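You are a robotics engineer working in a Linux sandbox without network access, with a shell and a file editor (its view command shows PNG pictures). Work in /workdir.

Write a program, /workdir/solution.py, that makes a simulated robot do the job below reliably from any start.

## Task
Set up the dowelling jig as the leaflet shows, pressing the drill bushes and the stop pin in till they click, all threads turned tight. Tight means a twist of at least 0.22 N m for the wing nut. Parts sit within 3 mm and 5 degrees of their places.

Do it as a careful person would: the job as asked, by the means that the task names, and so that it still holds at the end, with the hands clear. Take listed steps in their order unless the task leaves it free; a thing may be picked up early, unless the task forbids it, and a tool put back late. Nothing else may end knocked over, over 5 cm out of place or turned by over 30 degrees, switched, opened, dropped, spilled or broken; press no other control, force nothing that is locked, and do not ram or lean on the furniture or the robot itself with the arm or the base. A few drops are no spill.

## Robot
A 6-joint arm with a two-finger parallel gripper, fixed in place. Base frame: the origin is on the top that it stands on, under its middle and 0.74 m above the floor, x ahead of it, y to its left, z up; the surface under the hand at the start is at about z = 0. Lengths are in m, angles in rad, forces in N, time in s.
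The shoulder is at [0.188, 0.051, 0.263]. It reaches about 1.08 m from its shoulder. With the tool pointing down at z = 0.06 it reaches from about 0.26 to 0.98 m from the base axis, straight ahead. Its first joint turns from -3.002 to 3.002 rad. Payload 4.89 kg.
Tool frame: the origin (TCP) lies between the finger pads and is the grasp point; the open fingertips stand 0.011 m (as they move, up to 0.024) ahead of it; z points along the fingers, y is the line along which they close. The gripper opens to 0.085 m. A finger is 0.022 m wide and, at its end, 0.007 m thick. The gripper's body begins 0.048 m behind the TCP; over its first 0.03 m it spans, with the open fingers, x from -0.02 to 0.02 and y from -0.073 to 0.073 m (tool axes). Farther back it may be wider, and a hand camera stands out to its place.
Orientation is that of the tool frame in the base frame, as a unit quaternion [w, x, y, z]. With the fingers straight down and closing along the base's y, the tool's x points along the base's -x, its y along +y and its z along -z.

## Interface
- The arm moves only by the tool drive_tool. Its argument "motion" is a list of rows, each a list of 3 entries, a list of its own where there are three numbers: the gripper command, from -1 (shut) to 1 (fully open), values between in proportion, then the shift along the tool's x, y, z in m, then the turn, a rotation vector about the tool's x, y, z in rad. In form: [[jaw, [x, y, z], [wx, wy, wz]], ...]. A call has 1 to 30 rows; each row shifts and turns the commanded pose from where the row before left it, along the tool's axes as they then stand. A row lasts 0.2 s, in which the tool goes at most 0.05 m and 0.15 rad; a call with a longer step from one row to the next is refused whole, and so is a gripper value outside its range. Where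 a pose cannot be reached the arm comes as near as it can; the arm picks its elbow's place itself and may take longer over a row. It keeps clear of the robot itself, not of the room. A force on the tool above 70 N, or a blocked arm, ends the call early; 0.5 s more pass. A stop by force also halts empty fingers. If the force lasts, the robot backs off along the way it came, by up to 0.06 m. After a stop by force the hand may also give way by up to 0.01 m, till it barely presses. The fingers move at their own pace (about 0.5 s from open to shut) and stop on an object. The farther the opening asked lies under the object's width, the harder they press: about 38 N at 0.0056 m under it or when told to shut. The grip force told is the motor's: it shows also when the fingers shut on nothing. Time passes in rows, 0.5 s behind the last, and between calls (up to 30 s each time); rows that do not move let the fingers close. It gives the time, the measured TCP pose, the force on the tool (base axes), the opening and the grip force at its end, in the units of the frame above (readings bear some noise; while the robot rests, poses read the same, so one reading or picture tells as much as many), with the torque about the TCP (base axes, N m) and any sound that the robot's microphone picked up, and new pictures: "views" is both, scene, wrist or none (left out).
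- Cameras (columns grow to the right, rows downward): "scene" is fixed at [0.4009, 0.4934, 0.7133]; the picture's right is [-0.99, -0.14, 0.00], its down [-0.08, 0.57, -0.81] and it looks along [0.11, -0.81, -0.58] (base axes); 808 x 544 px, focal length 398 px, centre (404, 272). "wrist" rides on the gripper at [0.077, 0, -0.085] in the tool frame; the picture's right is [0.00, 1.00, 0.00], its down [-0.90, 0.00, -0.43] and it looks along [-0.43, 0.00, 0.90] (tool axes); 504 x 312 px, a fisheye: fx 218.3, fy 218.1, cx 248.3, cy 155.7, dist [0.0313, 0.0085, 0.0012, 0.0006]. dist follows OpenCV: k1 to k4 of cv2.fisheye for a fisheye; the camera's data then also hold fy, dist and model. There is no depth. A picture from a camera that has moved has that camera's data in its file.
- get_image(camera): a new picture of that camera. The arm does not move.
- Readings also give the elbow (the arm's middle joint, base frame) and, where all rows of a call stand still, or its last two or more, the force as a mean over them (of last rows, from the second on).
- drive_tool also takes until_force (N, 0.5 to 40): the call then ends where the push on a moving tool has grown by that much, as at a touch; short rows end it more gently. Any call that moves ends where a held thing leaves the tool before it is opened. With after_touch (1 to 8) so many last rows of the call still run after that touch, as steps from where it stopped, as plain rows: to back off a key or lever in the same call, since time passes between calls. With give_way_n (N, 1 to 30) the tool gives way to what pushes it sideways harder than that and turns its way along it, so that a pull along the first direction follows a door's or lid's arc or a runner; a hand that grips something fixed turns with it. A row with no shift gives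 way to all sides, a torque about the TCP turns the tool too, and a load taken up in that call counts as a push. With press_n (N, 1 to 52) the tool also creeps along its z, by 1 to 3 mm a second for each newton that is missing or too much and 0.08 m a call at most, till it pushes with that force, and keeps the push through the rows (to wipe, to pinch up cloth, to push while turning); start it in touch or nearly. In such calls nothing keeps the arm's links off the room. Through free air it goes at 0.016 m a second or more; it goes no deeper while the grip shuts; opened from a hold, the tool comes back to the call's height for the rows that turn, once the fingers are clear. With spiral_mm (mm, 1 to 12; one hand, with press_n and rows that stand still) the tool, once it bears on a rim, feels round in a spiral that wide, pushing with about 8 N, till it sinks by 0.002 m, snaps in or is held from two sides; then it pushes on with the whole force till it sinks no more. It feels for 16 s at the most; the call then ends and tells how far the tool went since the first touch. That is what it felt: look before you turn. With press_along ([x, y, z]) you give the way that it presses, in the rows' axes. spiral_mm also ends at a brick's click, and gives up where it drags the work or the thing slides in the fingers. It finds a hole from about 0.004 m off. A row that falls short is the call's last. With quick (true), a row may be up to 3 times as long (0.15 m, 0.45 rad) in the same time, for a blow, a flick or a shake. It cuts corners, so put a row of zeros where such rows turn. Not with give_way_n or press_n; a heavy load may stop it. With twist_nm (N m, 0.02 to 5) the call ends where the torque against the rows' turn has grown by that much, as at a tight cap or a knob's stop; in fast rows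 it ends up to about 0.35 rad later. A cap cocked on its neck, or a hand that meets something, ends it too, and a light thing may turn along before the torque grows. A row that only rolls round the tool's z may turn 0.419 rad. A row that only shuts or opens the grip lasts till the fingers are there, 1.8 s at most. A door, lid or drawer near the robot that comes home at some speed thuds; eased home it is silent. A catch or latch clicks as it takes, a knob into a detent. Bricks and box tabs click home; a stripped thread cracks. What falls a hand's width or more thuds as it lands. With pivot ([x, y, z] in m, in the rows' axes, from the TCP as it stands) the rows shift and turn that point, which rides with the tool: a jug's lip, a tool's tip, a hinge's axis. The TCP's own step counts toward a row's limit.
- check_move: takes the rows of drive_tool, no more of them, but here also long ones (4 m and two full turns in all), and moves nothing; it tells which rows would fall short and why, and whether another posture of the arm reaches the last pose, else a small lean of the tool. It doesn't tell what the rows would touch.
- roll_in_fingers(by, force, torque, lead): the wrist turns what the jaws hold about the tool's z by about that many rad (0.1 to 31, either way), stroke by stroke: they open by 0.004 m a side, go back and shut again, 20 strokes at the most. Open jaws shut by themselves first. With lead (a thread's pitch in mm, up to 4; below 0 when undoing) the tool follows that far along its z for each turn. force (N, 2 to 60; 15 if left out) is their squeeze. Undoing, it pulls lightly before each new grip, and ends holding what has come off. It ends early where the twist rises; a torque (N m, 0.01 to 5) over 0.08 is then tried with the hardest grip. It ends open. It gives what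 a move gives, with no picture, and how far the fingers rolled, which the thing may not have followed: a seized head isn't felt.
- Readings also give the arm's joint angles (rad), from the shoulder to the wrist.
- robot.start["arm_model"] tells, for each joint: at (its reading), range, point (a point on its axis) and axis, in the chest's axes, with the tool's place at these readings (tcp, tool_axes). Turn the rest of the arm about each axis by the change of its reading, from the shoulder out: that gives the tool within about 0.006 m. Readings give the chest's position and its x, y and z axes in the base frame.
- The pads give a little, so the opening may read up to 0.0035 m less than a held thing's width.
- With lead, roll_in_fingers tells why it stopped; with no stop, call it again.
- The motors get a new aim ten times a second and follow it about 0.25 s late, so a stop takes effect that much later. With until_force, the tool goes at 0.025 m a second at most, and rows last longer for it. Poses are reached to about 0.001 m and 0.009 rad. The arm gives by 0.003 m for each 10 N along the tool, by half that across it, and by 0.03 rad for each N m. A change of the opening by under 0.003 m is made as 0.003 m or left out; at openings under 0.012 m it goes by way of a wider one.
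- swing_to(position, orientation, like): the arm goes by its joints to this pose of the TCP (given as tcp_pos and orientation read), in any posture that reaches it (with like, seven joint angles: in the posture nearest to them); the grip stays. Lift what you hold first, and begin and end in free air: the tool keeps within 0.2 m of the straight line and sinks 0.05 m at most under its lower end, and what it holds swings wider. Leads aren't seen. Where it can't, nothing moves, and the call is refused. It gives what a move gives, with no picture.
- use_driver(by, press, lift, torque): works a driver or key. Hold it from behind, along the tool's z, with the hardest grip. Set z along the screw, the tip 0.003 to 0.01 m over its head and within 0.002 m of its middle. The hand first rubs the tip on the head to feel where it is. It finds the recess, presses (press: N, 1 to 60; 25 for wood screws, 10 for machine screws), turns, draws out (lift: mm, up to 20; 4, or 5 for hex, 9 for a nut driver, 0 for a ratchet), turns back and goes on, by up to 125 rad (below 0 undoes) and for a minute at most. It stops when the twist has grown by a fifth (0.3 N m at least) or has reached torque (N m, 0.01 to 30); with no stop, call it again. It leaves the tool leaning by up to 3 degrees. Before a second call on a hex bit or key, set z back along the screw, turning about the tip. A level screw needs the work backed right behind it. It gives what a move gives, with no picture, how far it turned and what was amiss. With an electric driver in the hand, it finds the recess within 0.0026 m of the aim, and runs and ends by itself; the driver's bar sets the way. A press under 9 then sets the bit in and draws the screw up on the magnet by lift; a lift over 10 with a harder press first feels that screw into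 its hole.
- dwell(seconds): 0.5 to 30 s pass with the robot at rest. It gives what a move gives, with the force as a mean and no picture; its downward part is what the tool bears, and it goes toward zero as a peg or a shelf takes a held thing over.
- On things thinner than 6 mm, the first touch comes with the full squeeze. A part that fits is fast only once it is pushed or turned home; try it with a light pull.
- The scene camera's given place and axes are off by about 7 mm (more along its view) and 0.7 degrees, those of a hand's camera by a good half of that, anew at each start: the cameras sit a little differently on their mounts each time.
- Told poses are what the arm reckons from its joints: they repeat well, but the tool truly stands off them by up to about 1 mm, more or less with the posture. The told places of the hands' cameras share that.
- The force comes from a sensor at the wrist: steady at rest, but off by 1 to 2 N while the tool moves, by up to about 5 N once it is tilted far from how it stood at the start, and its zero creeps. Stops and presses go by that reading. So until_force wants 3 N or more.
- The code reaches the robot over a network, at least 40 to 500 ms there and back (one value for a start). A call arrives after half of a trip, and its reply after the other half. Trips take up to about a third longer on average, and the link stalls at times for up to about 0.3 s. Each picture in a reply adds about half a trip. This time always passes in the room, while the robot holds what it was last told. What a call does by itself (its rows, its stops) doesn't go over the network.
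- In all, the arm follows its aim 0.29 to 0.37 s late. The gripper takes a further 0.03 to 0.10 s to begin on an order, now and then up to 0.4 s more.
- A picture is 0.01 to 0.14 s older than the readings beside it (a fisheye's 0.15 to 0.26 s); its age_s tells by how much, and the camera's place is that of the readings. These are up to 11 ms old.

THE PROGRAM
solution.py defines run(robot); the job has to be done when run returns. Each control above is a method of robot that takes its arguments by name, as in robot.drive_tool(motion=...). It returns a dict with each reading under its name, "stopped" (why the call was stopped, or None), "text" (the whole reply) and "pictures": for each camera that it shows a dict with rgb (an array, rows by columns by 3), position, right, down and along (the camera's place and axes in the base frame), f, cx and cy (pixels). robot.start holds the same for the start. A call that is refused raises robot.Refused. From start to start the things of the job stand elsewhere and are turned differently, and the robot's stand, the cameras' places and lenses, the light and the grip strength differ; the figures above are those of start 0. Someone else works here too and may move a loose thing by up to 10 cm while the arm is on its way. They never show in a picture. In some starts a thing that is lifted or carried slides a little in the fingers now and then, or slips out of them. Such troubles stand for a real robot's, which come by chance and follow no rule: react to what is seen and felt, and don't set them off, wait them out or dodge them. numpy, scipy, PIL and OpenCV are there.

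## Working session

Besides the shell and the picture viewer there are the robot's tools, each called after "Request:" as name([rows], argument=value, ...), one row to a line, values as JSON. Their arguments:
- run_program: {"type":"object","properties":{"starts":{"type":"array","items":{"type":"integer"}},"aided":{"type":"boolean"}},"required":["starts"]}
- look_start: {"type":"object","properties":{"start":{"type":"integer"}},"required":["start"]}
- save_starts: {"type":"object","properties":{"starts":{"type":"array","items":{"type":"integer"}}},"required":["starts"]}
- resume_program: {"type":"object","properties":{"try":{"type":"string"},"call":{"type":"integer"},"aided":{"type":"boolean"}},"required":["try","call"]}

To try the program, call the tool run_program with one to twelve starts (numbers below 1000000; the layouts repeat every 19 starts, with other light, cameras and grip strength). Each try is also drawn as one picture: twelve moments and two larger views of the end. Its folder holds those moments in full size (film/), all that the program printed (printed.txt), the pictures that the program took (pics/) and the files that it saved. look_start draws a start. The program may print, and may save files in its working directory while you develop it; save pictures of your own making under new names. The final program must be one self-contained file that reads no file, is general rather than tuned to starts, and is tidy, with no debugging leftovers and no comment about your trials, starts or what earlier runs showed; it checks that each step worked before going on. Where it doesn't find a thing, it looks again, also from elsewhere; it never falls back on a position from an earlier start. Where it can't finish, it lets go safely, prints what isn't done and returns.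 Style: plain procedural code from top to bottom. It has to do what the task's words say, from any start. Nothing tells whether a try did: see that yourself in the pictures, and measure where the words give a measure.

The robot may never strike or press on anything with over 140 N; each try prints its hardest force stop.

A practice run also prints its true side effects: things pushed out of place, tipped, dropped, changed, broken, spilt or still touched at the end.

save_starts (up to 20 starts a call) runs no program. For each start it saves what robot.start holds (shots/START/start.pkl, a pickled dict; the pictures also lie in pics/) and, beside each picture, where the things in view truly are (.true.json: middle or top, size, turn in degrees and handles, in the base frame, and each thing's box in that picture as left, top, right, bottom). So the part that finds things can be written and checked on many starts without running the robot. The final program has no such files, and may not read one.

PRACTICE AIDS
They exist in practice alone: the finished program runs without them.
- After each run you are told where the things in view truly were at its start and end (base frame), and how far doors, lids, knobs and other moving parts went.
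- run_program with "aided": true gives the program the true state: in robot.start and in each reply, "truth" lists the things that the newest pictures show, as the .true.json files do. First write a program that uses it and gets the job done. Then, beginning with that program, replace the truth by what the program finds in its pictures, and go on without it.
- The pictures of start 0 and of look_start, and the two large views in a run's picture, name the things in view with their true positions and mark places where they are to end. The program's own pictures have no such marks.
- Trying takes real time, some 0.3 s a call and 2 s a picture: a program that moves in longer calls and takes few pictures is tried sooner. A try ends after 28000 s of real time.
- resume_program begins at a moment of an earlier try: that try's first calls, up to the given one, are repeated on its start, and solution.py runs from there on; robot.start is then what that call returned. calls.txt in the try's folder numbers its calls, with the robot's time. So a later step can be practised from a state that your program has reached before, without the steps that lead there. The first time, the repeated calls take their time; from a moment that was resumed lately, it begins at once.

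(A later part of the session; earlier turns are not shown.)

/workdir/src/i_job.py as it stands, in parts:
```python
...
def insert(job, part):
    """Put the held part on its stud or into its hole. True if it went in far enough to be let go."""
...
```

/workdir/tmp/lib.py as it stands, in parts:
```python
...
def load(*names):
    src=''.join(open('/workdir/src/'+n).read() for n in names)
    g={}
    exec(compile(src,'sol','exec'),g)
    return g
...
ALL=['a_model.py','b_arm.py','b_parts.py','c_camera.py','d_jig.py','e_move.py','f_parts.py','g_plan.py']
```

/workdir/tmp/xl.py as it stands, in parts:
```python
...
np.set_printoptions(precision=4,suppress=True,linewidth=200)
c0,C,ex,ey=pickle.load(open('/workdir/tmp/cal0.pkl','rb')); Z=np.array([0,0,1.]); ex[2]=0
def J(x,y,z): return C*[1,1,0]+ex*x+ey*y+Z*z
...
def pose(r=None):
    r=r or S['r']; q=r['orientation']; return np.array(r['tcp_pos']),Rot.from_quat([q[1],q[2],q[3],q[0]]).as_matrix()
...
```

```bash
cd /workdir; cut -c1-220 runs/014_start4/printed.txt
```

```text
  36    42s  find_jig  True  
  76    81s   candidates guide bar 1  
  76    81s   candidates red bush 1  
  76    81s   candidates yellow bush 1  
  76    81s   candidates blue bush 1  
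  76    81s   candidates wing nut 1  
  76    81s   candidates wing nut 2  
  76    81s   candidates stop pin 1  
  76    81s   candidates riser 1  
  76    81s   candidates riser 3  
  76    81s  map_parts  None  
  76    81s  > fit riser
  86   123s   inspect riser True J[-230.3   52.1   12. ] tilt 0 | err [-0.3 -0.4  0. ] true tilt 0 sc 0.52
  86   123s   plan_grasp riser direct True hold 0 tilt 0/0 open 12  
  98   146s   pick riser True J[-230.4   52.1   72.2] tilt 0 | err [-0.2 -0.5  0.2] true tilt 0 sc 0.55
 106   152s    measure_in_hand riser True J[-110.8   23.7  106.1] tilt 1 | err [ 0.1 -0.3  0.1] true tilt 0 sc 0.53
 108   153s    . {'until_force': 5} z 47.7 F [0.2, 0.2, 1.8] Tz 0.01 w 27.9 q 2.20 stopped in row 23: the force on the tool changed by as much as was asked
 108   158s   insert riser True J[-110.5   24.    30.4] tilt 0 | err [-0.2  0.4  0.4] true tilt 0 
 113   164s   measure_on_seat riser True J[-109.9   24.5   29.5] tilt 0 | err [-0.8 -0.1 -0.5] true tilt 0 sc 0.60
 113   164s  fit riser True J[-109.9   24.5   29.5] tilt 0 | err [-0.8 -0.1 -0.5] true tilt 0 
 113   164s  > fit riser
 123   174s   inspect riser True J[-397.4   87.5   12. ] tilt 0 | err [-0.1 -0.5  0. ] true tilt 0 sc 0.43
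 123   174s   plan_grasp riser direct True hold 0 tilt 15/15 open 12  
 134   192s   pick riser True J[-397.6   87.6   72.4] tilt 0 | err [-1.   0.3  0.4] true tilt 0 sc 0.43
 140   198s    measure_in_hand riser True J[109.5  25.  105.4] tilt 5 | err [ 0.8 -1.  -0.6] true tilt 0 sc 0.28
 142   199s    . {'until_force': 5} z 92.6 F [1.7, 0.1, -0.4] Tz -0.03 w 26.7 q -0.19 stopped in row 10: the force on the tool changed by as much as was asked
 143   201s    . {'press_n': 8, 'spiral_mm': 4} z 49.5 F [1.0, -0.5, 0.6] Tz -0.03 w 26.7 q -0.19 stopped in row 6: it sank and bears again, or is held from two sides the tool went since the first touch: [0.0001, 0.0006,
 143   209s   insert riser True J[108.7  23.5  30.6] tilt 2 | err [ 0.6 -0.6 -0.4] true tilt 3 
 148   214s   measure_on_seat riser True J[109.3  23.2  28.1] tilt 0 | err [ 0.1 -0.2 -1.9] true tilt 0 sc 0.51
 148   214s  fit riser True J[109.3  23.2  28.1] tilt 0 | err [ 0.1 -0.2 -1.9] true tilt 0 
 148   214s  > fit guide bar
 158   228s   inspect guide bar True J[  21.3 -109.4   11. ] tilt 0 | err [-0.2 -0.5  0. ] true tilt 0 dyaw -0.1 sc 0.49
 158   228s   plan_grasp guide bar direct True hold 0 tilt 0/0 open 12  
 169   250s   pick guide bar True J[  21.5 -109.5   71.3] tilt 0 | err [-0.4 -0.4  0.3] true tilt 0 dyaw -0.1 sc 0.52
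 177   259s    measure_in_hand guide bar True J[  0.   23.6 105.5] tilt 1 | err [ 0.3 -0.4  0.5] true tilt 0 dyaw 0.3 sc 0.49
 179   261s    . {'until_force': 5} z 69.9 F [1.7, -0.4, -0.7] Tz -0.01 w 36.0 q 2.35 stopped in row 22: the force on the tool changed by as much as was asked
 179   266s   insert guide bar True J[-0.4 23.7 53.4] tilt 0 | err [ 0.7 -0.5  0.4] true tilt 0 dyaw 0.3 
 184   272s   measure_on_seat guide bar True J[ 0.5 24.5 52.6] tilt 0 | err [-0.1 -1.3 -0.4] true tilt 0 dyaw 0.1 sc 0.52
 184   272s  fit guide bar True J[ 0.5 24.5 52.6] tilt 0 | err [-0.1 -1.3 -0.4] true tilt 0 dyaw 0.1 
 184   272s  > fit wing nut
 194   282s   inspect wing nut True J[ -31.4 -225.     9. ] tilt 90 | err [-0.8  0.2  0. ] true tilt 90 dyaw -0.6 sc 0.67
 194   282s   plan_grasp wing nut direct True hold 0 tilt 45/45 open 12  
 205   302s   pick wing nut True J[ -31.4 -225.1   68.4] tilt 90 | err [0.3 0.4 0.4] true tilt 90 dyaw -1.3 sc 0.67
 211   309s    measure_in_hand wing nut True J[-110.7   26.5  103.8] tilt 10 | err [ 0.1 -2.1 -1.2] true tilt 1 dyaw -0.7 sc 0.29
 213   310s    . {'until_force': 5} z 99.0 F [2.2, -1.0, 1.8] Tz -0.13 w 42.0 q 0.62 stopped in row 9: the force on the tool changed by as much as was asked
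 214   313s    . {'press_n': 8, 'spiral_mm': 4} z 95.8 F [2.8, -1.6, 1.6] Tz -0.05 w 42.0 q 0.58 stopped in row 6: it sank and bears again, or is held from two sides the tool went since the first touch: [0.0003, -0.0025,
 214   322s   insert wing nut True J[-111.3   26.9   82.1] tilt 1 | err [ 0.6 -3.5  0.1] true tilt 0 dyaw -1.3 
 224   333s   measure_on_seat wing nut True J[-110.1   23.7   83.1] tilt 0 | err [-0.6 -0.3  1.1] true tilt 0 dyaw -0.2 sc 0.28
 275   464s    . {'twist_nm': 0.12} z 99.0 F [3.3, 1.9, 0.1] Tz -0.14 w 42.0 q 0.32 stopped in row 14: the torque grew by the amount asked
 276   470s   run_down wing nut True J[-110.1   23.7   83.1] tilt 0 | err [-0.6 -0.3  8.1] true tilt 0 dyaw -1.3 
 285   480s   measure_on_seat wing nut True J[-109.9   23.8   74.4] tilt 0 | err [-0.7 -0.4 -0.6] true tilt 0 dyaw 0.1 sc 0.37
 309   519s    . {} z 91.7 F [0.6, 0.0, 0.3] Tz 0.16 w 24.9 q -0.53 
 310   520s    . {} z 91.7 F [-0.1, 0.4, 1.1] Tz 0.22 w 25.2 q -0.48 
 311   522s    . {} z 91.7 F [0.2, 0.5, 0.8] Tz 0.23 w 25.2 q -0.45 
 312   523s    . {} z 91.7 F [0.1, -0.4, 0.7] Tz 0.29 w 25.5 q -0.41 
 313   525s    . {} z 91.6 F [-0.3, 0.0, 0.8] Tz 0.33 w 25.5 q -0.37 
 315   528s    . {} z 91.8 F [0.1, 1.3, 0.7] Tz 0.15 w 25.2 q -0.28 
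 317   532s    . {} z 91.7 F [-0.7, 0.5, -0.1] Tz 0.22 w 25.2 q -0.21 
 318   534s    . {} z 91.7 F [-0.8, 0.3, 0.0] Tz 0.53 w 25.5 q -0.18 
 319   536s    . {} z 91.5 F [-0.5, 0.3, 0.1] Tz 0.01 w 25.5 q -0.12 stopped in row 3: the held thing left the tool
 323   542s    . {} z 91.6 F [0.3, -0.3, 1.1] Tz 0.11 w 24.9 q 0.04 
 324   543s    . {} z 91.6 F [-0.2, -0.7, 0.3] Tz 0.21 w 22.8 q 0.07 
 326   546s    . {} z 91.6 F [-2.0, -0.1, 1.4] Tz 0.96 w 23.1 q 0.13 
 327   548s    . {} z 91.8 F [-0.8, 0.5, 1.5] Tz 1.05 w 24.9 q 0.19 
 328   550s    . {} z 91.8 F [-0.2, 0.1, 0.4] Tz -0.01 w 24.0 q 0.04 stopped in row 1: the held thing left the tool
 328   551s   tighten wing nut True J[-109.9   23.8   74.4] tilt 0 | err [-0.7 -0.4 -0.6] true tilt 0 dyaw 42.1 
 330   554s  fit wing nut True J[-109.9   23.8   74.4] tilt 0 | err [-0.7 -0.4 -0.6] true tilt 0 dyaw -33.5 
 330   554s  > fit wing nut
 340   566s   inspect wing nut True J[-320.7 -120.5    9. ] tilt 90 | err [-0.3 -0.7  0. ] true tilt 90 dyaw -0.4 sc 0.64
 340   566s   plan_grasp wing nut direct False hold 0 tilt 0/90 open 12  
 351   584s   pick wing nut True J[-320.7 -120.6   68.8] tilt 90 | err [-0.3  0.5 -0.2] true tilt 90 dyaw -0.9 sc 0.62
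 357   588s    . {'until_force': 4} z 25.8 F [-0.1, 0.7, 0.9] Tz 0.02 w 42.0 q 0.16 stopped in row 12: the force on the tool changed by as much as was asked
 360   596s   set_down wing nut None J[ -89.8 -200.2    9.1] tilt 90 | err [0.7 2.5 0.1] true tilt 90 dyaw -0.3 
 370   608s   inspect wing nut True J[ -88.3 -197.3    9. ] tilt 90 | err [-0.9 -0.3  0. ] true tilt 90 dyaw 3.3 sc 0.57
 370   608s   plan_grasp wing nut direct True hold 0 tilt 45/45 open 12  
 383   629s   pick wing nut False J[ -88.5 -197.3    9. ] tilt 90 | err [30.4 -4.3  1. ] true tilt 122 dyaw 65.6 sc 0.60
 393   638s   inspect wing nut False J[ -88.5 -197.3    9. ] tilt 90 | err [30.4 -4.3  1. ] true tilt 122 dyaw 65.6 sc 0.17
 408   652s   candidates wing nut 6  
 418   669s   inspect wing nut True J[ -57.9 -201.5    7.5] tilt 123 | err [-0.3 -0.2 -0.5] true tilt 122 dyaw 0.5 sc 0.50
 418   669s   plan_grasp wing nut None  
 428   680s   inspect wing nut True J[ -57.7 -201.5    7.5] tilt 123 | err [-0.4 -0.2 -0.5] true tilt 122 dyaw 0.4 sc 0.51
 428   680s   plan_grasp wing nut None  
 438   691s   inspect wing nut True J[ -57.7 -201.4    7.5] tilt 123 | err [-0.5 -0.3 -0.5] true tilt 122 dyaw 0.4 sc 0.54
 438   691s   plan_grasp wing nut None  
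 448   702s   inspect wing nut True J[ -57.8 -201.6    7.5] tilt 123 | err [-0.3 -0.1 -0.5] true tilt 122 dyaw 0.7 sc 0.51
 448   702s   plan_grasp wing nut None  
 458   714s   inspect wing nut True J[ -57.7 -201.5    7.5] tilt 123 | err [-0.4 -0.2 -0.5] true tilt 122 dyaw 0.8 sc 0.50
 458   714s   plan_grasp wing nut None  
 468   724s   inspect wing nut True J[ -57.5 -201.4    7.5] tilt 123 | err [-0.7 -0.3 -0.5] true tilt 122 dyaw 0.9 sc 0.41
 468   724s   plan_grasp wing nut None  
 478   735s   inspect wing nut True J[ -57.6 -201.6    7.5] tilt 123 | err [-0.5 -0.1 -0.5] true tilt 122 dyaw -0.1 sc 0.45
 478   735s   plan_grasp wing nut None  
 488   746s   inspect wing nut True J[ -57.7 -201.5    7.5] tilt 123 | err [-0.4 -0.2 -0.5] true tilt 122 dyaw 0.7 sc 0.39
 488   746s   plan_grasp wing nut None  
 488   746s  fit wing nut False J[ -57.7 -201.5    7.5] tilt 123 | err [-0.4 -0.2 -0.5] true tilt 122 dyaw 0.7 
Not done: wing nut, red bush, yellow bush, blue bush, stop pin.
real 685 s
```

```bash
cd /workdir; cut -c1-200 runs/014_start0/printed.txt | head -120; ls runs/014_start4 runs/014_start4/pics | head -150 | tr '\n' ' '
```

```text
  37    45s  find_jig  True  
  77    86s   candidates guide bar 1  
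  77    86s   candidates red bush 1  
  77    86s   candidates yellow bush 1  
  77    86s   candidates blue bush 1  
  77    86s   candidates wing nut 2  
  77    86s   candidates wing nut 2  
  77    86s   candidates stop pin 3  
  77    86s   candidates riser 1  
  77    86s   candidates riser 1  
  77    86s  map_parts  None  
  77    86s  > fit riser
  87   129s   inspect riser True J[-189.3  136.9   12. ] tilt 0 | err [-0.4 -0.2  0. ] true tilt 0 sc 0.40
  87   129s   plan_grasp riser direct True hold 0 tilt 0/0 open 12  
  99   152s   pick riser True J[-189.3  136.7   72.1] tilt 0 | err [-0.4 -0.   0.1] true tilt 0 sc 0.44
 107   158s    measure_in_hand riser True J[-109.4   23.8  105.5] tilt 1 | err [-0.7 -0.4 -0.5] true tilt 0 sc 0.49
 109   164s   insert riser True J[-109.6   24.3   30. ] tilt 0 | err [-1.5  0.1 -1. ] true tilt 1 
 114   170s   measure_on_seat riser True J[-108.6   25.1   26.8] tilt 0 | err [-1.5 -0.7 -3.2] true tilt 0 sc 0.53
 114   170s  fit riser True J[-108.6   25.1   26.8] tilt 0 | err [-1.5 -0.7 -3.2] true tilt 0 
 114   170s  > fit riser
 124   179s   inspect riser True J[-257.5    3.5   12. ] tilt 0 | err [-0.6 -0.7 -0. ] true tilt 0 sc 0.54
 124   179s   plan_grasp riser direct True hold 0 tilt 0/0 open 12  
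 135   197s   pick riser True J[-257.6    3.2   72. ] tilt 0 | err [-0.6 -0.3 -0. ] true tilt 0 sc 0.53
 143   204s    measure_in_hand riser True J[110.   23.2 107.2] tilt 3 | err [-0.   0.5  1.2] true tilt 0 sc 0.47
 145   205s    . {'until_force': 5} z 48.7 F [-0.4, 0.6, 1.0] Tz 0.01 w 27.9 q 1.00 stopped in row 23: the force on the tool changed by as much as was asked
 145   211s   insert riser True J[109.4  23.1  31.8] tilt 0 | err [-0.4  0.6  1.8] true tilt 2 
 150   216s   measure_on_seat riser True J[109.3  24.   27.5] tilt 0 | err [-0.4 -1.3 -2.5] true tilt 0 sc 0.53
 150   216s  fit riser True J[109.3  24.   27.5] tilt 0 | err [-0.4 -1.3 -2.5] true tilt 0 
 150   216s  > fit guide bar
 160   228s   inspect guide bar True J[-106.9 -222.9   11. ] tilt 0 | err [-0.9 -0.7  0. ] true tilt 0 dyaw 0.5 sc 0.52
 160   228s   plan_grasp guide bar direct True hold 0 tilt 0/0 open 12  
 171   248s   pick guide bar True J[-107.5 -223.6   70.9] tilt 0 | err [-0.3 -0.1 -0.1] true tilt 0 dyaw 0.6 sc 0.53
 179   256s    measure_in_hand guide bar True J[ -0.2  24.3 105.8] tilt 1 | err [ 0.1 -0.2  0.8] true tilt 0 dyaw 0.3 sc 0.51
 181   258s    . {'until_force': 5} z 70.5 F [-0.4, 0.1, 1.7] Tz 0.03 w 36.0 q 2.49 stopped in row 22: the force on the tool changed by as much as was asked
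 181   263s   insert guide bar True J[ 0.1 24.5 54.1] tilt 0 | err [-0.1 -0.4  1.1] true tilt 0 dyaw 0.2 
 186   268s   measure_on_seat guide bar True J[ 0.6 24.9 53.7] tilt 0 | err [-0.6 -0.8  0.7] true tilt 0 dyaw 0.1 sc 0.52
 186   268s  fit guide bar True J[ 0.6 24.9 53.7] tilt 0 | err [-0.6 -0.8  0.7] true tilt 0 dyaw 0.1 
 186   268s  > fit wing nut
 197   279s   inspect wing nut True J[-328.1 -140.     9. ] tilt 90 | err [-0.5 -0.9  0. ] true tilt 90 dyaw 1.4 sc 0.69
 197   279s   plan_grasp wing nut direct False hold 0 tilt 0/90 open 12  
 208   297s   pick wing nut True J[-327.3 -140.8   69.1] tilt 90 | err [-0.3 -0.2  0.1] true tilt 90 dyaw -0.2 sc 0.66
 214   302s    . {'until_force': 4} z 25.8 F [0.3, 0.6, 1.9] Tz 0.0 w 42.0 q 0.38 stopped in row 12: the force on the tool changed by as much as was asked
 217   309s   set_down wing nut None J[ -89.8 -230.3    9.1] tilt 90 | err [1.  1.6 0.1] true tilt 90 dyaw -0.0 
 227   321s   inspect wing nut True J[ -88.1 -227.6    9. ] tilt 90 | err [-0.7 -1.1  0. ] true tilt 90 dyaw 3.0 sc 0.56
 227   321s   plan_grasp wing nut direct True hold 0 tilt 45/45 open 12  
 240   343s   pick wing nut False J[ -88.5 -227.7    9. ] tilt 90 | err [102.7 -18.9   0. ] true tilt 90 dyaw -27.8 sc 0.57
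 245   346s   inspect wing nut False J[ -88.5 -227.7    9. ] tilt 90 | err [102.7 -18.9   0. ] true tilt 90 dyaw -27.8 sc 0.05
 260   359s   candidates wing nut 2  
 270   371s   inspect wing nut True J[  15.2 -247.3    9. ] tilt 90 | err [-1.1  0.3  0. ] true tilt 90 dyaw -4.2 sc 0.46
 270   371s   plan_grasp wing nut direct True hold 0 tilt 45/45 open 12  
 275   378s   pick wing nut False J[  15.2 -247.3    9. ] tilt 90 | err [-1.1  0.3  0. ] true tilt 90 dyaw -4.2 sc 0.26
 285   391s   inspect wing nut True J[  14.9 -247.1    9. ] tilt 90 | err [-0.8  0.2  0. ] true tilt 90 dyaw 2.8 sc 0.53
 285   391s   plan_grasp wing nut direct True hold 0 tilt 45/45 open 12  
 298   414s   pick wing nut False J[  15.1 -246.8    9. ] tilt 90 | err [-26.   -1.2  -2. ] true tilt 0 dyaw -20.2 sc 0.40
 308   426s   inspect wing nut False J[  15.1 -246.8    9. ] tilt 90 | err [-26.   -1.2  -2. ] true tilt 0 dyaw -20.2 sc 0.14
 323   438s   candidates wing nut 1  
 333   452s   inspect wing nut True J[ -10.1 -247.8   11. ] tilt 0 | err [-0.8 -0.1  0. ] true tilt 0 dyaw -0.2 sc 0.43
 333   452s   plan_grasp wing nut direct True hold 0 tilt 0/0 open 12  
 344   469s   pick wing nut True J[  -9.9 -248.2   70.7] tilt 0 | err [ 0.1  0.3 -0.3] true tilt 0 dyaw -0.3 sc 0.46
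 350   474s    measure_in_hand wing nut False J[-109.5   24.3  104.9] tilt 0 | err [-0.6 -0.9 -0.1] true tilt 1 dyaw -0.9 sc 0.14
 352   475s    . {'until_force': 5} z 101.0 F [1.9, 0.1, 0.5] Tz 0.01 w 42.0 q -0.54 stopped in row 8: the force on the tool changed by as much as was asked
 352   478s   insert wing nut True J[-110.4   24.5   82.8] tilt 0 | err [-0.7 -0.1  0.8] true tilt 0 dyaw 0.1 
 362   490s   measure_on_seat wing nut True J[-109.9   24.2   82.6] tilt 0 | err [-1.1  0.2  0.6] true tilt 0 dyaw 0.8 sc 0.28
 413   610s    . {'twist_nm': 0.12} z 99.9 F [0.1, -0.6, 0.1] Tz -0.17 w 42.0 q 2.28 stopped in row 14: the torque grew by the amount asked
 414   615s   run_down wing nut True J[-109.9   24.2   82.6] tilt 0 | err [-1.1  0.2  7.6] true tilt 0 dyaw 1.6 
 423   623s   measure_on_seat wing nut True J[-109.9   24.5   74.7] tilt 0 | err [-1.1 -0.1 -0.3] true tilt 0 dyaw -0.5 sc 0.38
 448   665s    . {} z 91.7 F [0.0, 1.6, 0.5] Tz 0.17 w 25.2 q -1.64 
 449   666s    . {} z 91.7 F [3.2, 4.2, -0.5] Tz 0.24 w 25.5 q -1.61 
 450   667s    . {} z 91.7 F [3.0, 2.2, 1.1] Tz 0.3 w 23.7 q -1.56 
 451   669s    . {} z 91.7 F [3.3, 3.6, 0.5] Tz 0.39 w 23.7 q -1.53 
 452   670s    . {} z 91.7 F [2.4, 3.7, 0.2] Tz 0.41 w 23.7 q -1.50 
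 453   671s    . {} z 91.6 F [3.5, 3.4, 0.7] Tz 0.46 w 23.7 q -1.45 
 454   672s    . {} z 91.6 F [2.4, 3.2, 0.8] Tz 0.52 w 23.7 q -1.42 
 455   674s    . {} z 91.6 F [3.2, 3.0, 0.4] Tz 0.56 w 23.7 q -1.38 
 456   675s    . {} z 91.6 F [0.2, 0.7, 0.3] Tz 0.01 w 24.0 q -1.53 stopped in row 1: the held thing left the tool
 456   676s   tighten wing nut True J[-109.9   24.5   74.7] tilt 0 | err [-1.1 -0.1 -0.3] true tilt 0 dyaw 17.5 
 458   680s  fit wing nut True J[-109.9   24.5   74.7] tilt 0 | err [-1.1 -0.1 -0.3] true tilt 0 dyaw -32.2 
 458   680s  > fit wing nut
 468   690s   inspect wing nut True J[-231.2  -57.     9. ] tilt 90 | err [-1.1 -0.3  0. ] true tilt 90 dyaw -0.3 sc 0.60
 468   690s   plan_grasp wing nut direct True hold 0 tilt 45/45 open 12  
 473   698s   pick wing nut False J[-231.2  -57.     9. ] tilt 90 | err [-32.1 -75.3   1. ] true tilt 122 dyaw -8.3 sc 0.02
 478   703s   inspect wing nut False J[-231.2  -57.     9. ] tilt 90 | err [-32.1 -75.3   1. ] true tilt 122 dyaw -8.3 sc 0.04
 493   716s   candidates wing nut 1  
 503   730s   inspect wing nut True J[-262.5 -131.9    7.5] tilt 123 | err [-1.  -0.3 -0.5] true tilt 122 dyaw 0.4 sc 0.59
 503   730s   plan_grasp wing nut None  
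 513   741s   inspect wing nut True J[-262.4 -131.9    7.5] tilt 123 | err [-1.2 -0.2 -0.5] true tilt 122 dyaw 0.4 sc 0.39
 513   741s   plan_grasp wing nut None  
 523   753s   inspect wing nut True J[-262.3 -132.1    7.5] tilt 123 | err [-1.2 -0.1 -0.5] true tilt 122 dyaw -0.0 sc 0.46
 523   753s   plan_grasp wing nut None  
 533   766s   inspect wing nut True J[-262.  -131.4    7.5] tilt 123 | err [-1.6 -0.7 -0.5] true tilt 122 dyaw 0.0 sc 0.47
 533   766s   plan_grasp wing nut None  
 543   775s   inspect wing nut True J[-261.6 -131.2    7.5] tilt 123 | err [-1.9 -0.9 -0.5] true tilt 122 dyaw -1.4 sc 0.53
 543   775s   plan_grasp wing nut None  
 553   787s   inspect wing nut True J[-262.1 -131.2    7.5] tilt 123 | err [-1.4 -1.  -0.5] true tilt 122 dyaw -0.3 sc 0.61
 553   787s   plan_grasp wing nut None  
 563   798s   inspect wing nut True J[-261.9 -131.9    7.5] tilt 123 | err [-1.6 -0.3 -0.5] true tilt 122 dyaw 0.6 sc 0.61
 563   798s   plan_grasp wing nut None  
 573   809s   inspect wing nut True J[-262.3 -131.4    7.5] tilt 123 | err [-1.2 -0.7 -0.5] true tilt 122 dyaw 0.4 sc 0.57
 573   809s   plan_grasp wing nut None  
 583   820s   inspect wing nut True J[-261.9 -131.6    7.5] tilt 123 | err [-1.7 -0.6 -0.5] true tilt 122 dyaw 0.4 sc 0.64
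 583   820s   plan_grasp wing nut None  
 583   820s  fit wing nut False J[-261.9 -131.6    7.5] tilt 123 | err [-1.7 -0.6 -0.5] true tilt 122 dyaw 0.4 
Not done: wing nut, red bush, yellow bush, blue bush, stop pin.
real 724 s
runs/014_start4: calls.txt film film.png job.pkl pics printed.txt solution.py  runs/014_start4/pics: 000_scene.json 000_scene.png 000_wrist.json 000_wrist.png 001_scene.json 001_scene.png 007_wrist.json 007_wrist.png 013_wrist.json 013_wrist.png 019_wrist.json 019_wrist.png 025_wrist.json 025_wrist.png 031_wrist.json 031_wrist.png 037_wrist.json 037_wrist.png 043_wrist.json 043_wrist.png 049_wrist.json 049_wrist.png 055_wrist.json 055_wrist.png 061_wrist.json 061_wrist.png 066_wrist.json 066_wrist.png 072_wrist.json 072_wrist.png 078_wrist.json 078_wrist.png 084_wrist.json 084_wrist.png 090_wrist.json 090_wrist.png 097_wrist.json 097_wrist.png 102_wrist.json 102_wrist.png 110_wrist.json 110_wrist.png 126_wrist.json 126_wrist.png 134_wrist.json 134_wrist.png 140_wrist.json 140_wrist.png 145_wrist.json 145_wrist.png 151_wrist.json 151_wrist.png 164_wrist.json 164_wrist.png 174_wrist.json 174_wrist.png 179_wrist.json 179_wrist.png 185_wrist.json 185_wrist.png 191_wrist.json 191_wrist.png 206_wrist.json 206_wrist.png 214_wrist.json 214_wrist.png 219_wrist.json 219_wrist.png 224_wrist.json 224_wrist.png 230_wrist.json 230_wrist.png 243_wrist.json 243_wrist.png 252_wrist.json 252_wrist.png 257_wrist.json 257_wrist.png 320_wrist.json 320_wrist.png 325_wrist.json 325_wrist.png 378_wrist.json 378_wrist.png 383_wrist.json 383_wrist.png 388_wrist.json 388_wrist.png 409_wrist.json 409_wrist.png 414_wrist.json 414_wrist.png 420_wrist.json 420_wrist.png 433_wrist.json 433_wrist.png 438_wrist.json 438_wrist.png 443_wrist.json 443_wrist.png 449_wrist.json 449_wrist.png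 454_wrist.json 454_wrist.png 459_wrist.json 459_wrist.png 464_wrist.json 464_wrist.png 469_wrist.json 469_wrist.png 474_wrist.json 474_wrist.png 480_wrist.json 480_wrist.png 485_wrist.json 485_wrist.png 490_wrist.json 490_wrist.png 495_wrist.json 495_wrist.png 500_wrist.json 500_wrist.png 505_wrist.json 505_wrist.png 510_wrist.json 510_wrist.png 516_wrist.json 516_wrist.png 521_wrist.json 521_wrist.png 526_wrist.json 526_wrist.png 531_wrist.json 531_wrist.png 536_wrist.json 536_wrist.png 
```

```bash
cd /workdir; grep -nE "^ *(3[789][0-9]|40[0-9]|41[0-9]|42[0-9]|43[0-9])\b" runs/014_start4/calls.txt | cut -c1-230 | head -80; head -5 runs/014_start4/calls.txt | cut -c1-200
```

```text
370:370 608.0 s get_image
371:371 608.9 s check_move
372:372 614.7 s drive_tool
373:373 615.7 s swing_to
374:374 616.7 s drive_tool
375:375 616.8 s get_image
376:376 618.2 s drive_tool
377:377 618.3 s check_move
378:378 619.3 s drive_tool
379:379 623.5 s drive_tool
380:380 625.1 s drive_tool
381:381 626.3 s drive_tool
382:382 627.9 s drive_tool
383:383 629.4 s drive_tool
384:384 629.6 s check_move
385:385 630.8 s drive_tool
386:386 631.8 s swing_to
387:387 632.7 s drive_tool
388:388 632.8 s get_image
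389:389 633.4 s check_move
390:390 636.2 s drive_tool
391:391 637.1 s swing_to
392:392 638.1 s drive_tool
393:393 638.2 s get_image
394:394 639.2 s check_move
395:395 642.0 s drive_tool
396:396 643.0 s swing_to
397:397 644.0 s drive_tool
398:398 644.1 s get_image
399:399 644.3 s check_move
400:400 645.9 s drive_tool
401:401 646.9 s swing_to
402:402 647.8 s drive_tool
403:403 647.9 s get_image
404:404 648.1 s check_move
405:405 649.7 s drive_tool
406:406 650.6 s swing_to
407:407 651.6 s drive_tool
408:408 651.7 s get_image
409:409 659.6 s check_move
410:410 661.4 s drive_tool
411:411 662.3 s swing_to
412:412 663.3 s drive_tool
413:413 663.4 s get_image
414:414 664.0 s check_move
415:415 667.1 s drive_tool
416:416 668.1 s swing_to
417:417 669.1 s drive_tool
418:418 669.2 s get_image
419:419 670.2 s check_move
420:420 673.0 s drive_tool
421:421 673.9 s swing_to
422:422 674.9 s drive_tool
423:423 675.0 s get_image
424:424 675.6 s check_move
425:425 678.2 s drive_tool
426:426 679.1 s swing_to
427:427 680.1 s drive_tool
428:428 680.2 s get_image
429:429 681.2 s check_move
430:430 684.2 s drive_tool
431:431 685.2 s swing_to
432:432 686.2 s drive_tool
433:433 686.3 s get_image
434:434 686.9 s check_move
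435:435 689.0 s drive_tool
436:436 690.0 s swing_to
437:437 691.0 s drive_tool
438:438 691.1 s get_image
439:439 692.1 s check_move
1 0.1 s get_image
2 0.7 s check_move
3 3.3 s drive_tool
4 4.2 s swing_to
5 5.2 s drive_tool
```

View /workdir/runs/014_start4/film.png

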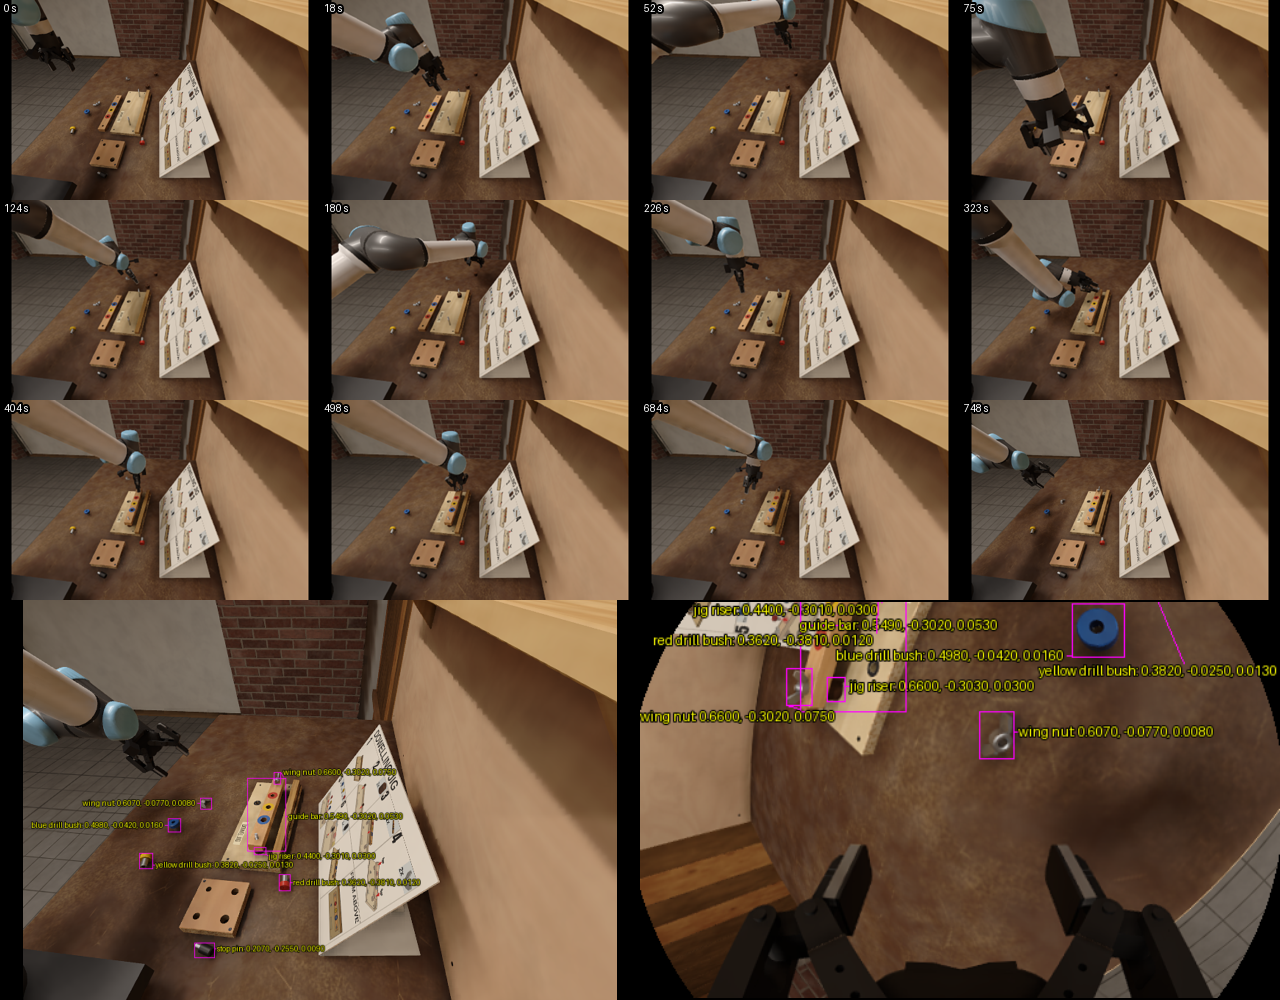

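```bash
cd /workdir; ls runs/014_start4/pics/*.png | awk -F/ '{print $4}' | sed 's/_wrist.png//' | tr '\n' ' '; echo; cat runs/014_start4/pics/414_wrist.json | head -40; cat tmp/lib.py; ls tmp
```

```text
000_scene.png 000 001_scene.png 007 013 019 025 031 037 043 049 055 061 066 072 078 084 090 097 102 110 126 134 140 145 151 164 174 179 185 191 206 214 219 224 230 243 252 257 320 325 378 383 388 409 414 420 433 438 443 449 454 459 464 469 474 480 485 490 495 500 505 510 516 521 526 531 536 
{"position": [0.6042, -0.1397, 0.1707], "right": [0.5195, -0.832, -0.1946], "down": [-0.8545, -0.5051, -0.1214], "along": [0.0027, 0.2293, -0.9733], "f": 218.3, "cx": 248.3, "cy": 155.7, "fy": 218.1, "dist": [0.0313, 0.0085, 0.0012, 0.0006], "model": "fisheye", "age_s": 0.164}import sys,pickle,glob,json,time
def load(*names):
    src=''.join(open('/workdir/src/'+n).read() for n in names)
    g={}
    exec(compile(src,'sol','exec'),g)
    return g
def runs():
    out={}
    for f in sorted(glob.glob('/workdir/runs/01[012]_start*/data.pkl')):
        out[int(f.split('start')[1].split('/')[0])]=f
    return dict(sorted(out.items()))
def truth_pose(g,t):
    np=g['np']; n=t['name']
    kind=g['RISER'] if 'riser' in n else g['BAR'] if 'bar' in n else g['NUT'] if 'nut' in n else g['PIN'] if 'pin' in n else [k for k in g['BUSH_KINDS'] if k.name.split()[0] in n][0] if 'bush' in n else None
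    if kind is None: return None,None
    a=np.radians(t['yaw']); Z=g['Z']
    if t['tilt']<45: R=g['about'](Z,a)
    elif kind is g['NUT']: R=g['about'](Z,a)@g['LYING']
    else: R=g['about'](Z,a-np.pi/2)@g['LYING']
    return kind,g['frame'](np.array(t['centre'])-R@kind.middle,R)
def dataset(g,s):
    np=g['np']; d=pickle.load(open(runs()[s],'rb'))
    job=g['SimpleNamespace'](camera_error=d['err'],camera_told=d['told'],jig=d['jig'],leaflet=d['leaflet'],limits=d['limits'],held=None,parts=[])
    job.block=job.jig@g['frame']((.26,-.0285,0))
    box=g['box']; moved=g['moved']
    job.fixed=[moved(x,job.jig) for x in [g['PLATE'],g['FENCE']]+g['STUDS']+[box(-1.5, 1.5, 0.41, 1, 0, 1.5), box(-1.5, 1.5, 0.28, 1, 0.42, 0.72)]]+[moved(g['BLOCK'],job.block),moved(g['LEAFLET'],job.leaflet)]
    views=[]
    for p,w in d['pics']:
        v=g['view_of'](p); v.tool=v.told@g['inverse'](d['told']); v.opening=w; v.rgb=np.asarray(p['rgb']); views.append(g['corrected'](job,v))
    truth={k:truth_pose(g,t) for k,t in d['truth'].items()}
    truth={k:v for k,v in truth.items() if v[0] is not None}
    return d,job,views,truth
ALL=['a_model.py','b_arm.py','b_parts.py','c_camera.py','d_jig.py','e_move.py','f_parts.py','g_plan.py']
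a.png
arm.py
b.png
ba.py
cal0.pkl
cam.py
coarse.pkl
collect.py
dev.py
leaf.png
leaf.py
lib.py
m0.png
m1.png
m2.png
m3.png
m4.png
mont.py
o1
o1.py
o2
o2.py
t_blk.py
t_c.py
t_col.py
t_fit.py
t_hand.py
t_hint.py
t_jig.py
t_m.py
t_plan.py
t_sur.py
t_sur2.py
v1.py
v2.py
w.png
xl.py
```

```bash
cd /workdir; cat > tmp/crop.py <<'E'
import sys,json,pickle,numpy as np,cv2
sys.path.insert(0,'/workdir/tmp')
from lib import *
g=load(*ALL)
def crop(run,n,P,half=.035,size=420):
    d=pickle.load(open(f'/workdir/runs/{run}/job.pkl','rb'))
    p=json.load(open(f'/workdir/runs/{run}/pics/{n:03d}_wrist.json')); im=cv2.imread(f'/workdir/runs/{run}/pics/{n:03d}_wrist.png'); p['rgb']=im[...,::-1]
    v=g['view_of'](p); v.pose=v.told@d['err']
    W=g['spot'](d['jig'],np.array(P)/1000); c=g['project'](v,W); r=half*v.focal[0]/np.linalg.norm(W-v.pose[:3,3])
    M=np.float32([[size/2/r,0,size/2-c[0]*size/2/r],[0,size/2/r,size/2-c[1]*size/2/r]])
    o=cv2.warpAffine(im,M,(size,size),flags=cv2.INTER_CUBIC); o=np.uint8(np.clip(o*1.4,0,255)); cv2.putText(o,str(n),(5,20),0,.6,(0,255,0),1); return o
if __name__=='__main__':
    run=sys.argv[1]; rows=[]
    for a in sys.argv[2:]:
        ns,P=a.split('@'); P=[float(x) for x in P.split(',')]
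        rows+=[crop(run,int(n),P) for n in ns.split(',')]
    while len(rows)%3: rows.append(0*rows[0])
    cv2.imwrite('/workdir/tmp/a.png',np.vstack([np.hstack(rows[i:i+3]) for i in range(0,len(rows),3)]))
E
python3 tmp/crop.py 014_start4 378,383,388@-320.7,-120.5,9 409,414,420@-88.3,-197.3,9
```

```text
(no output)
```

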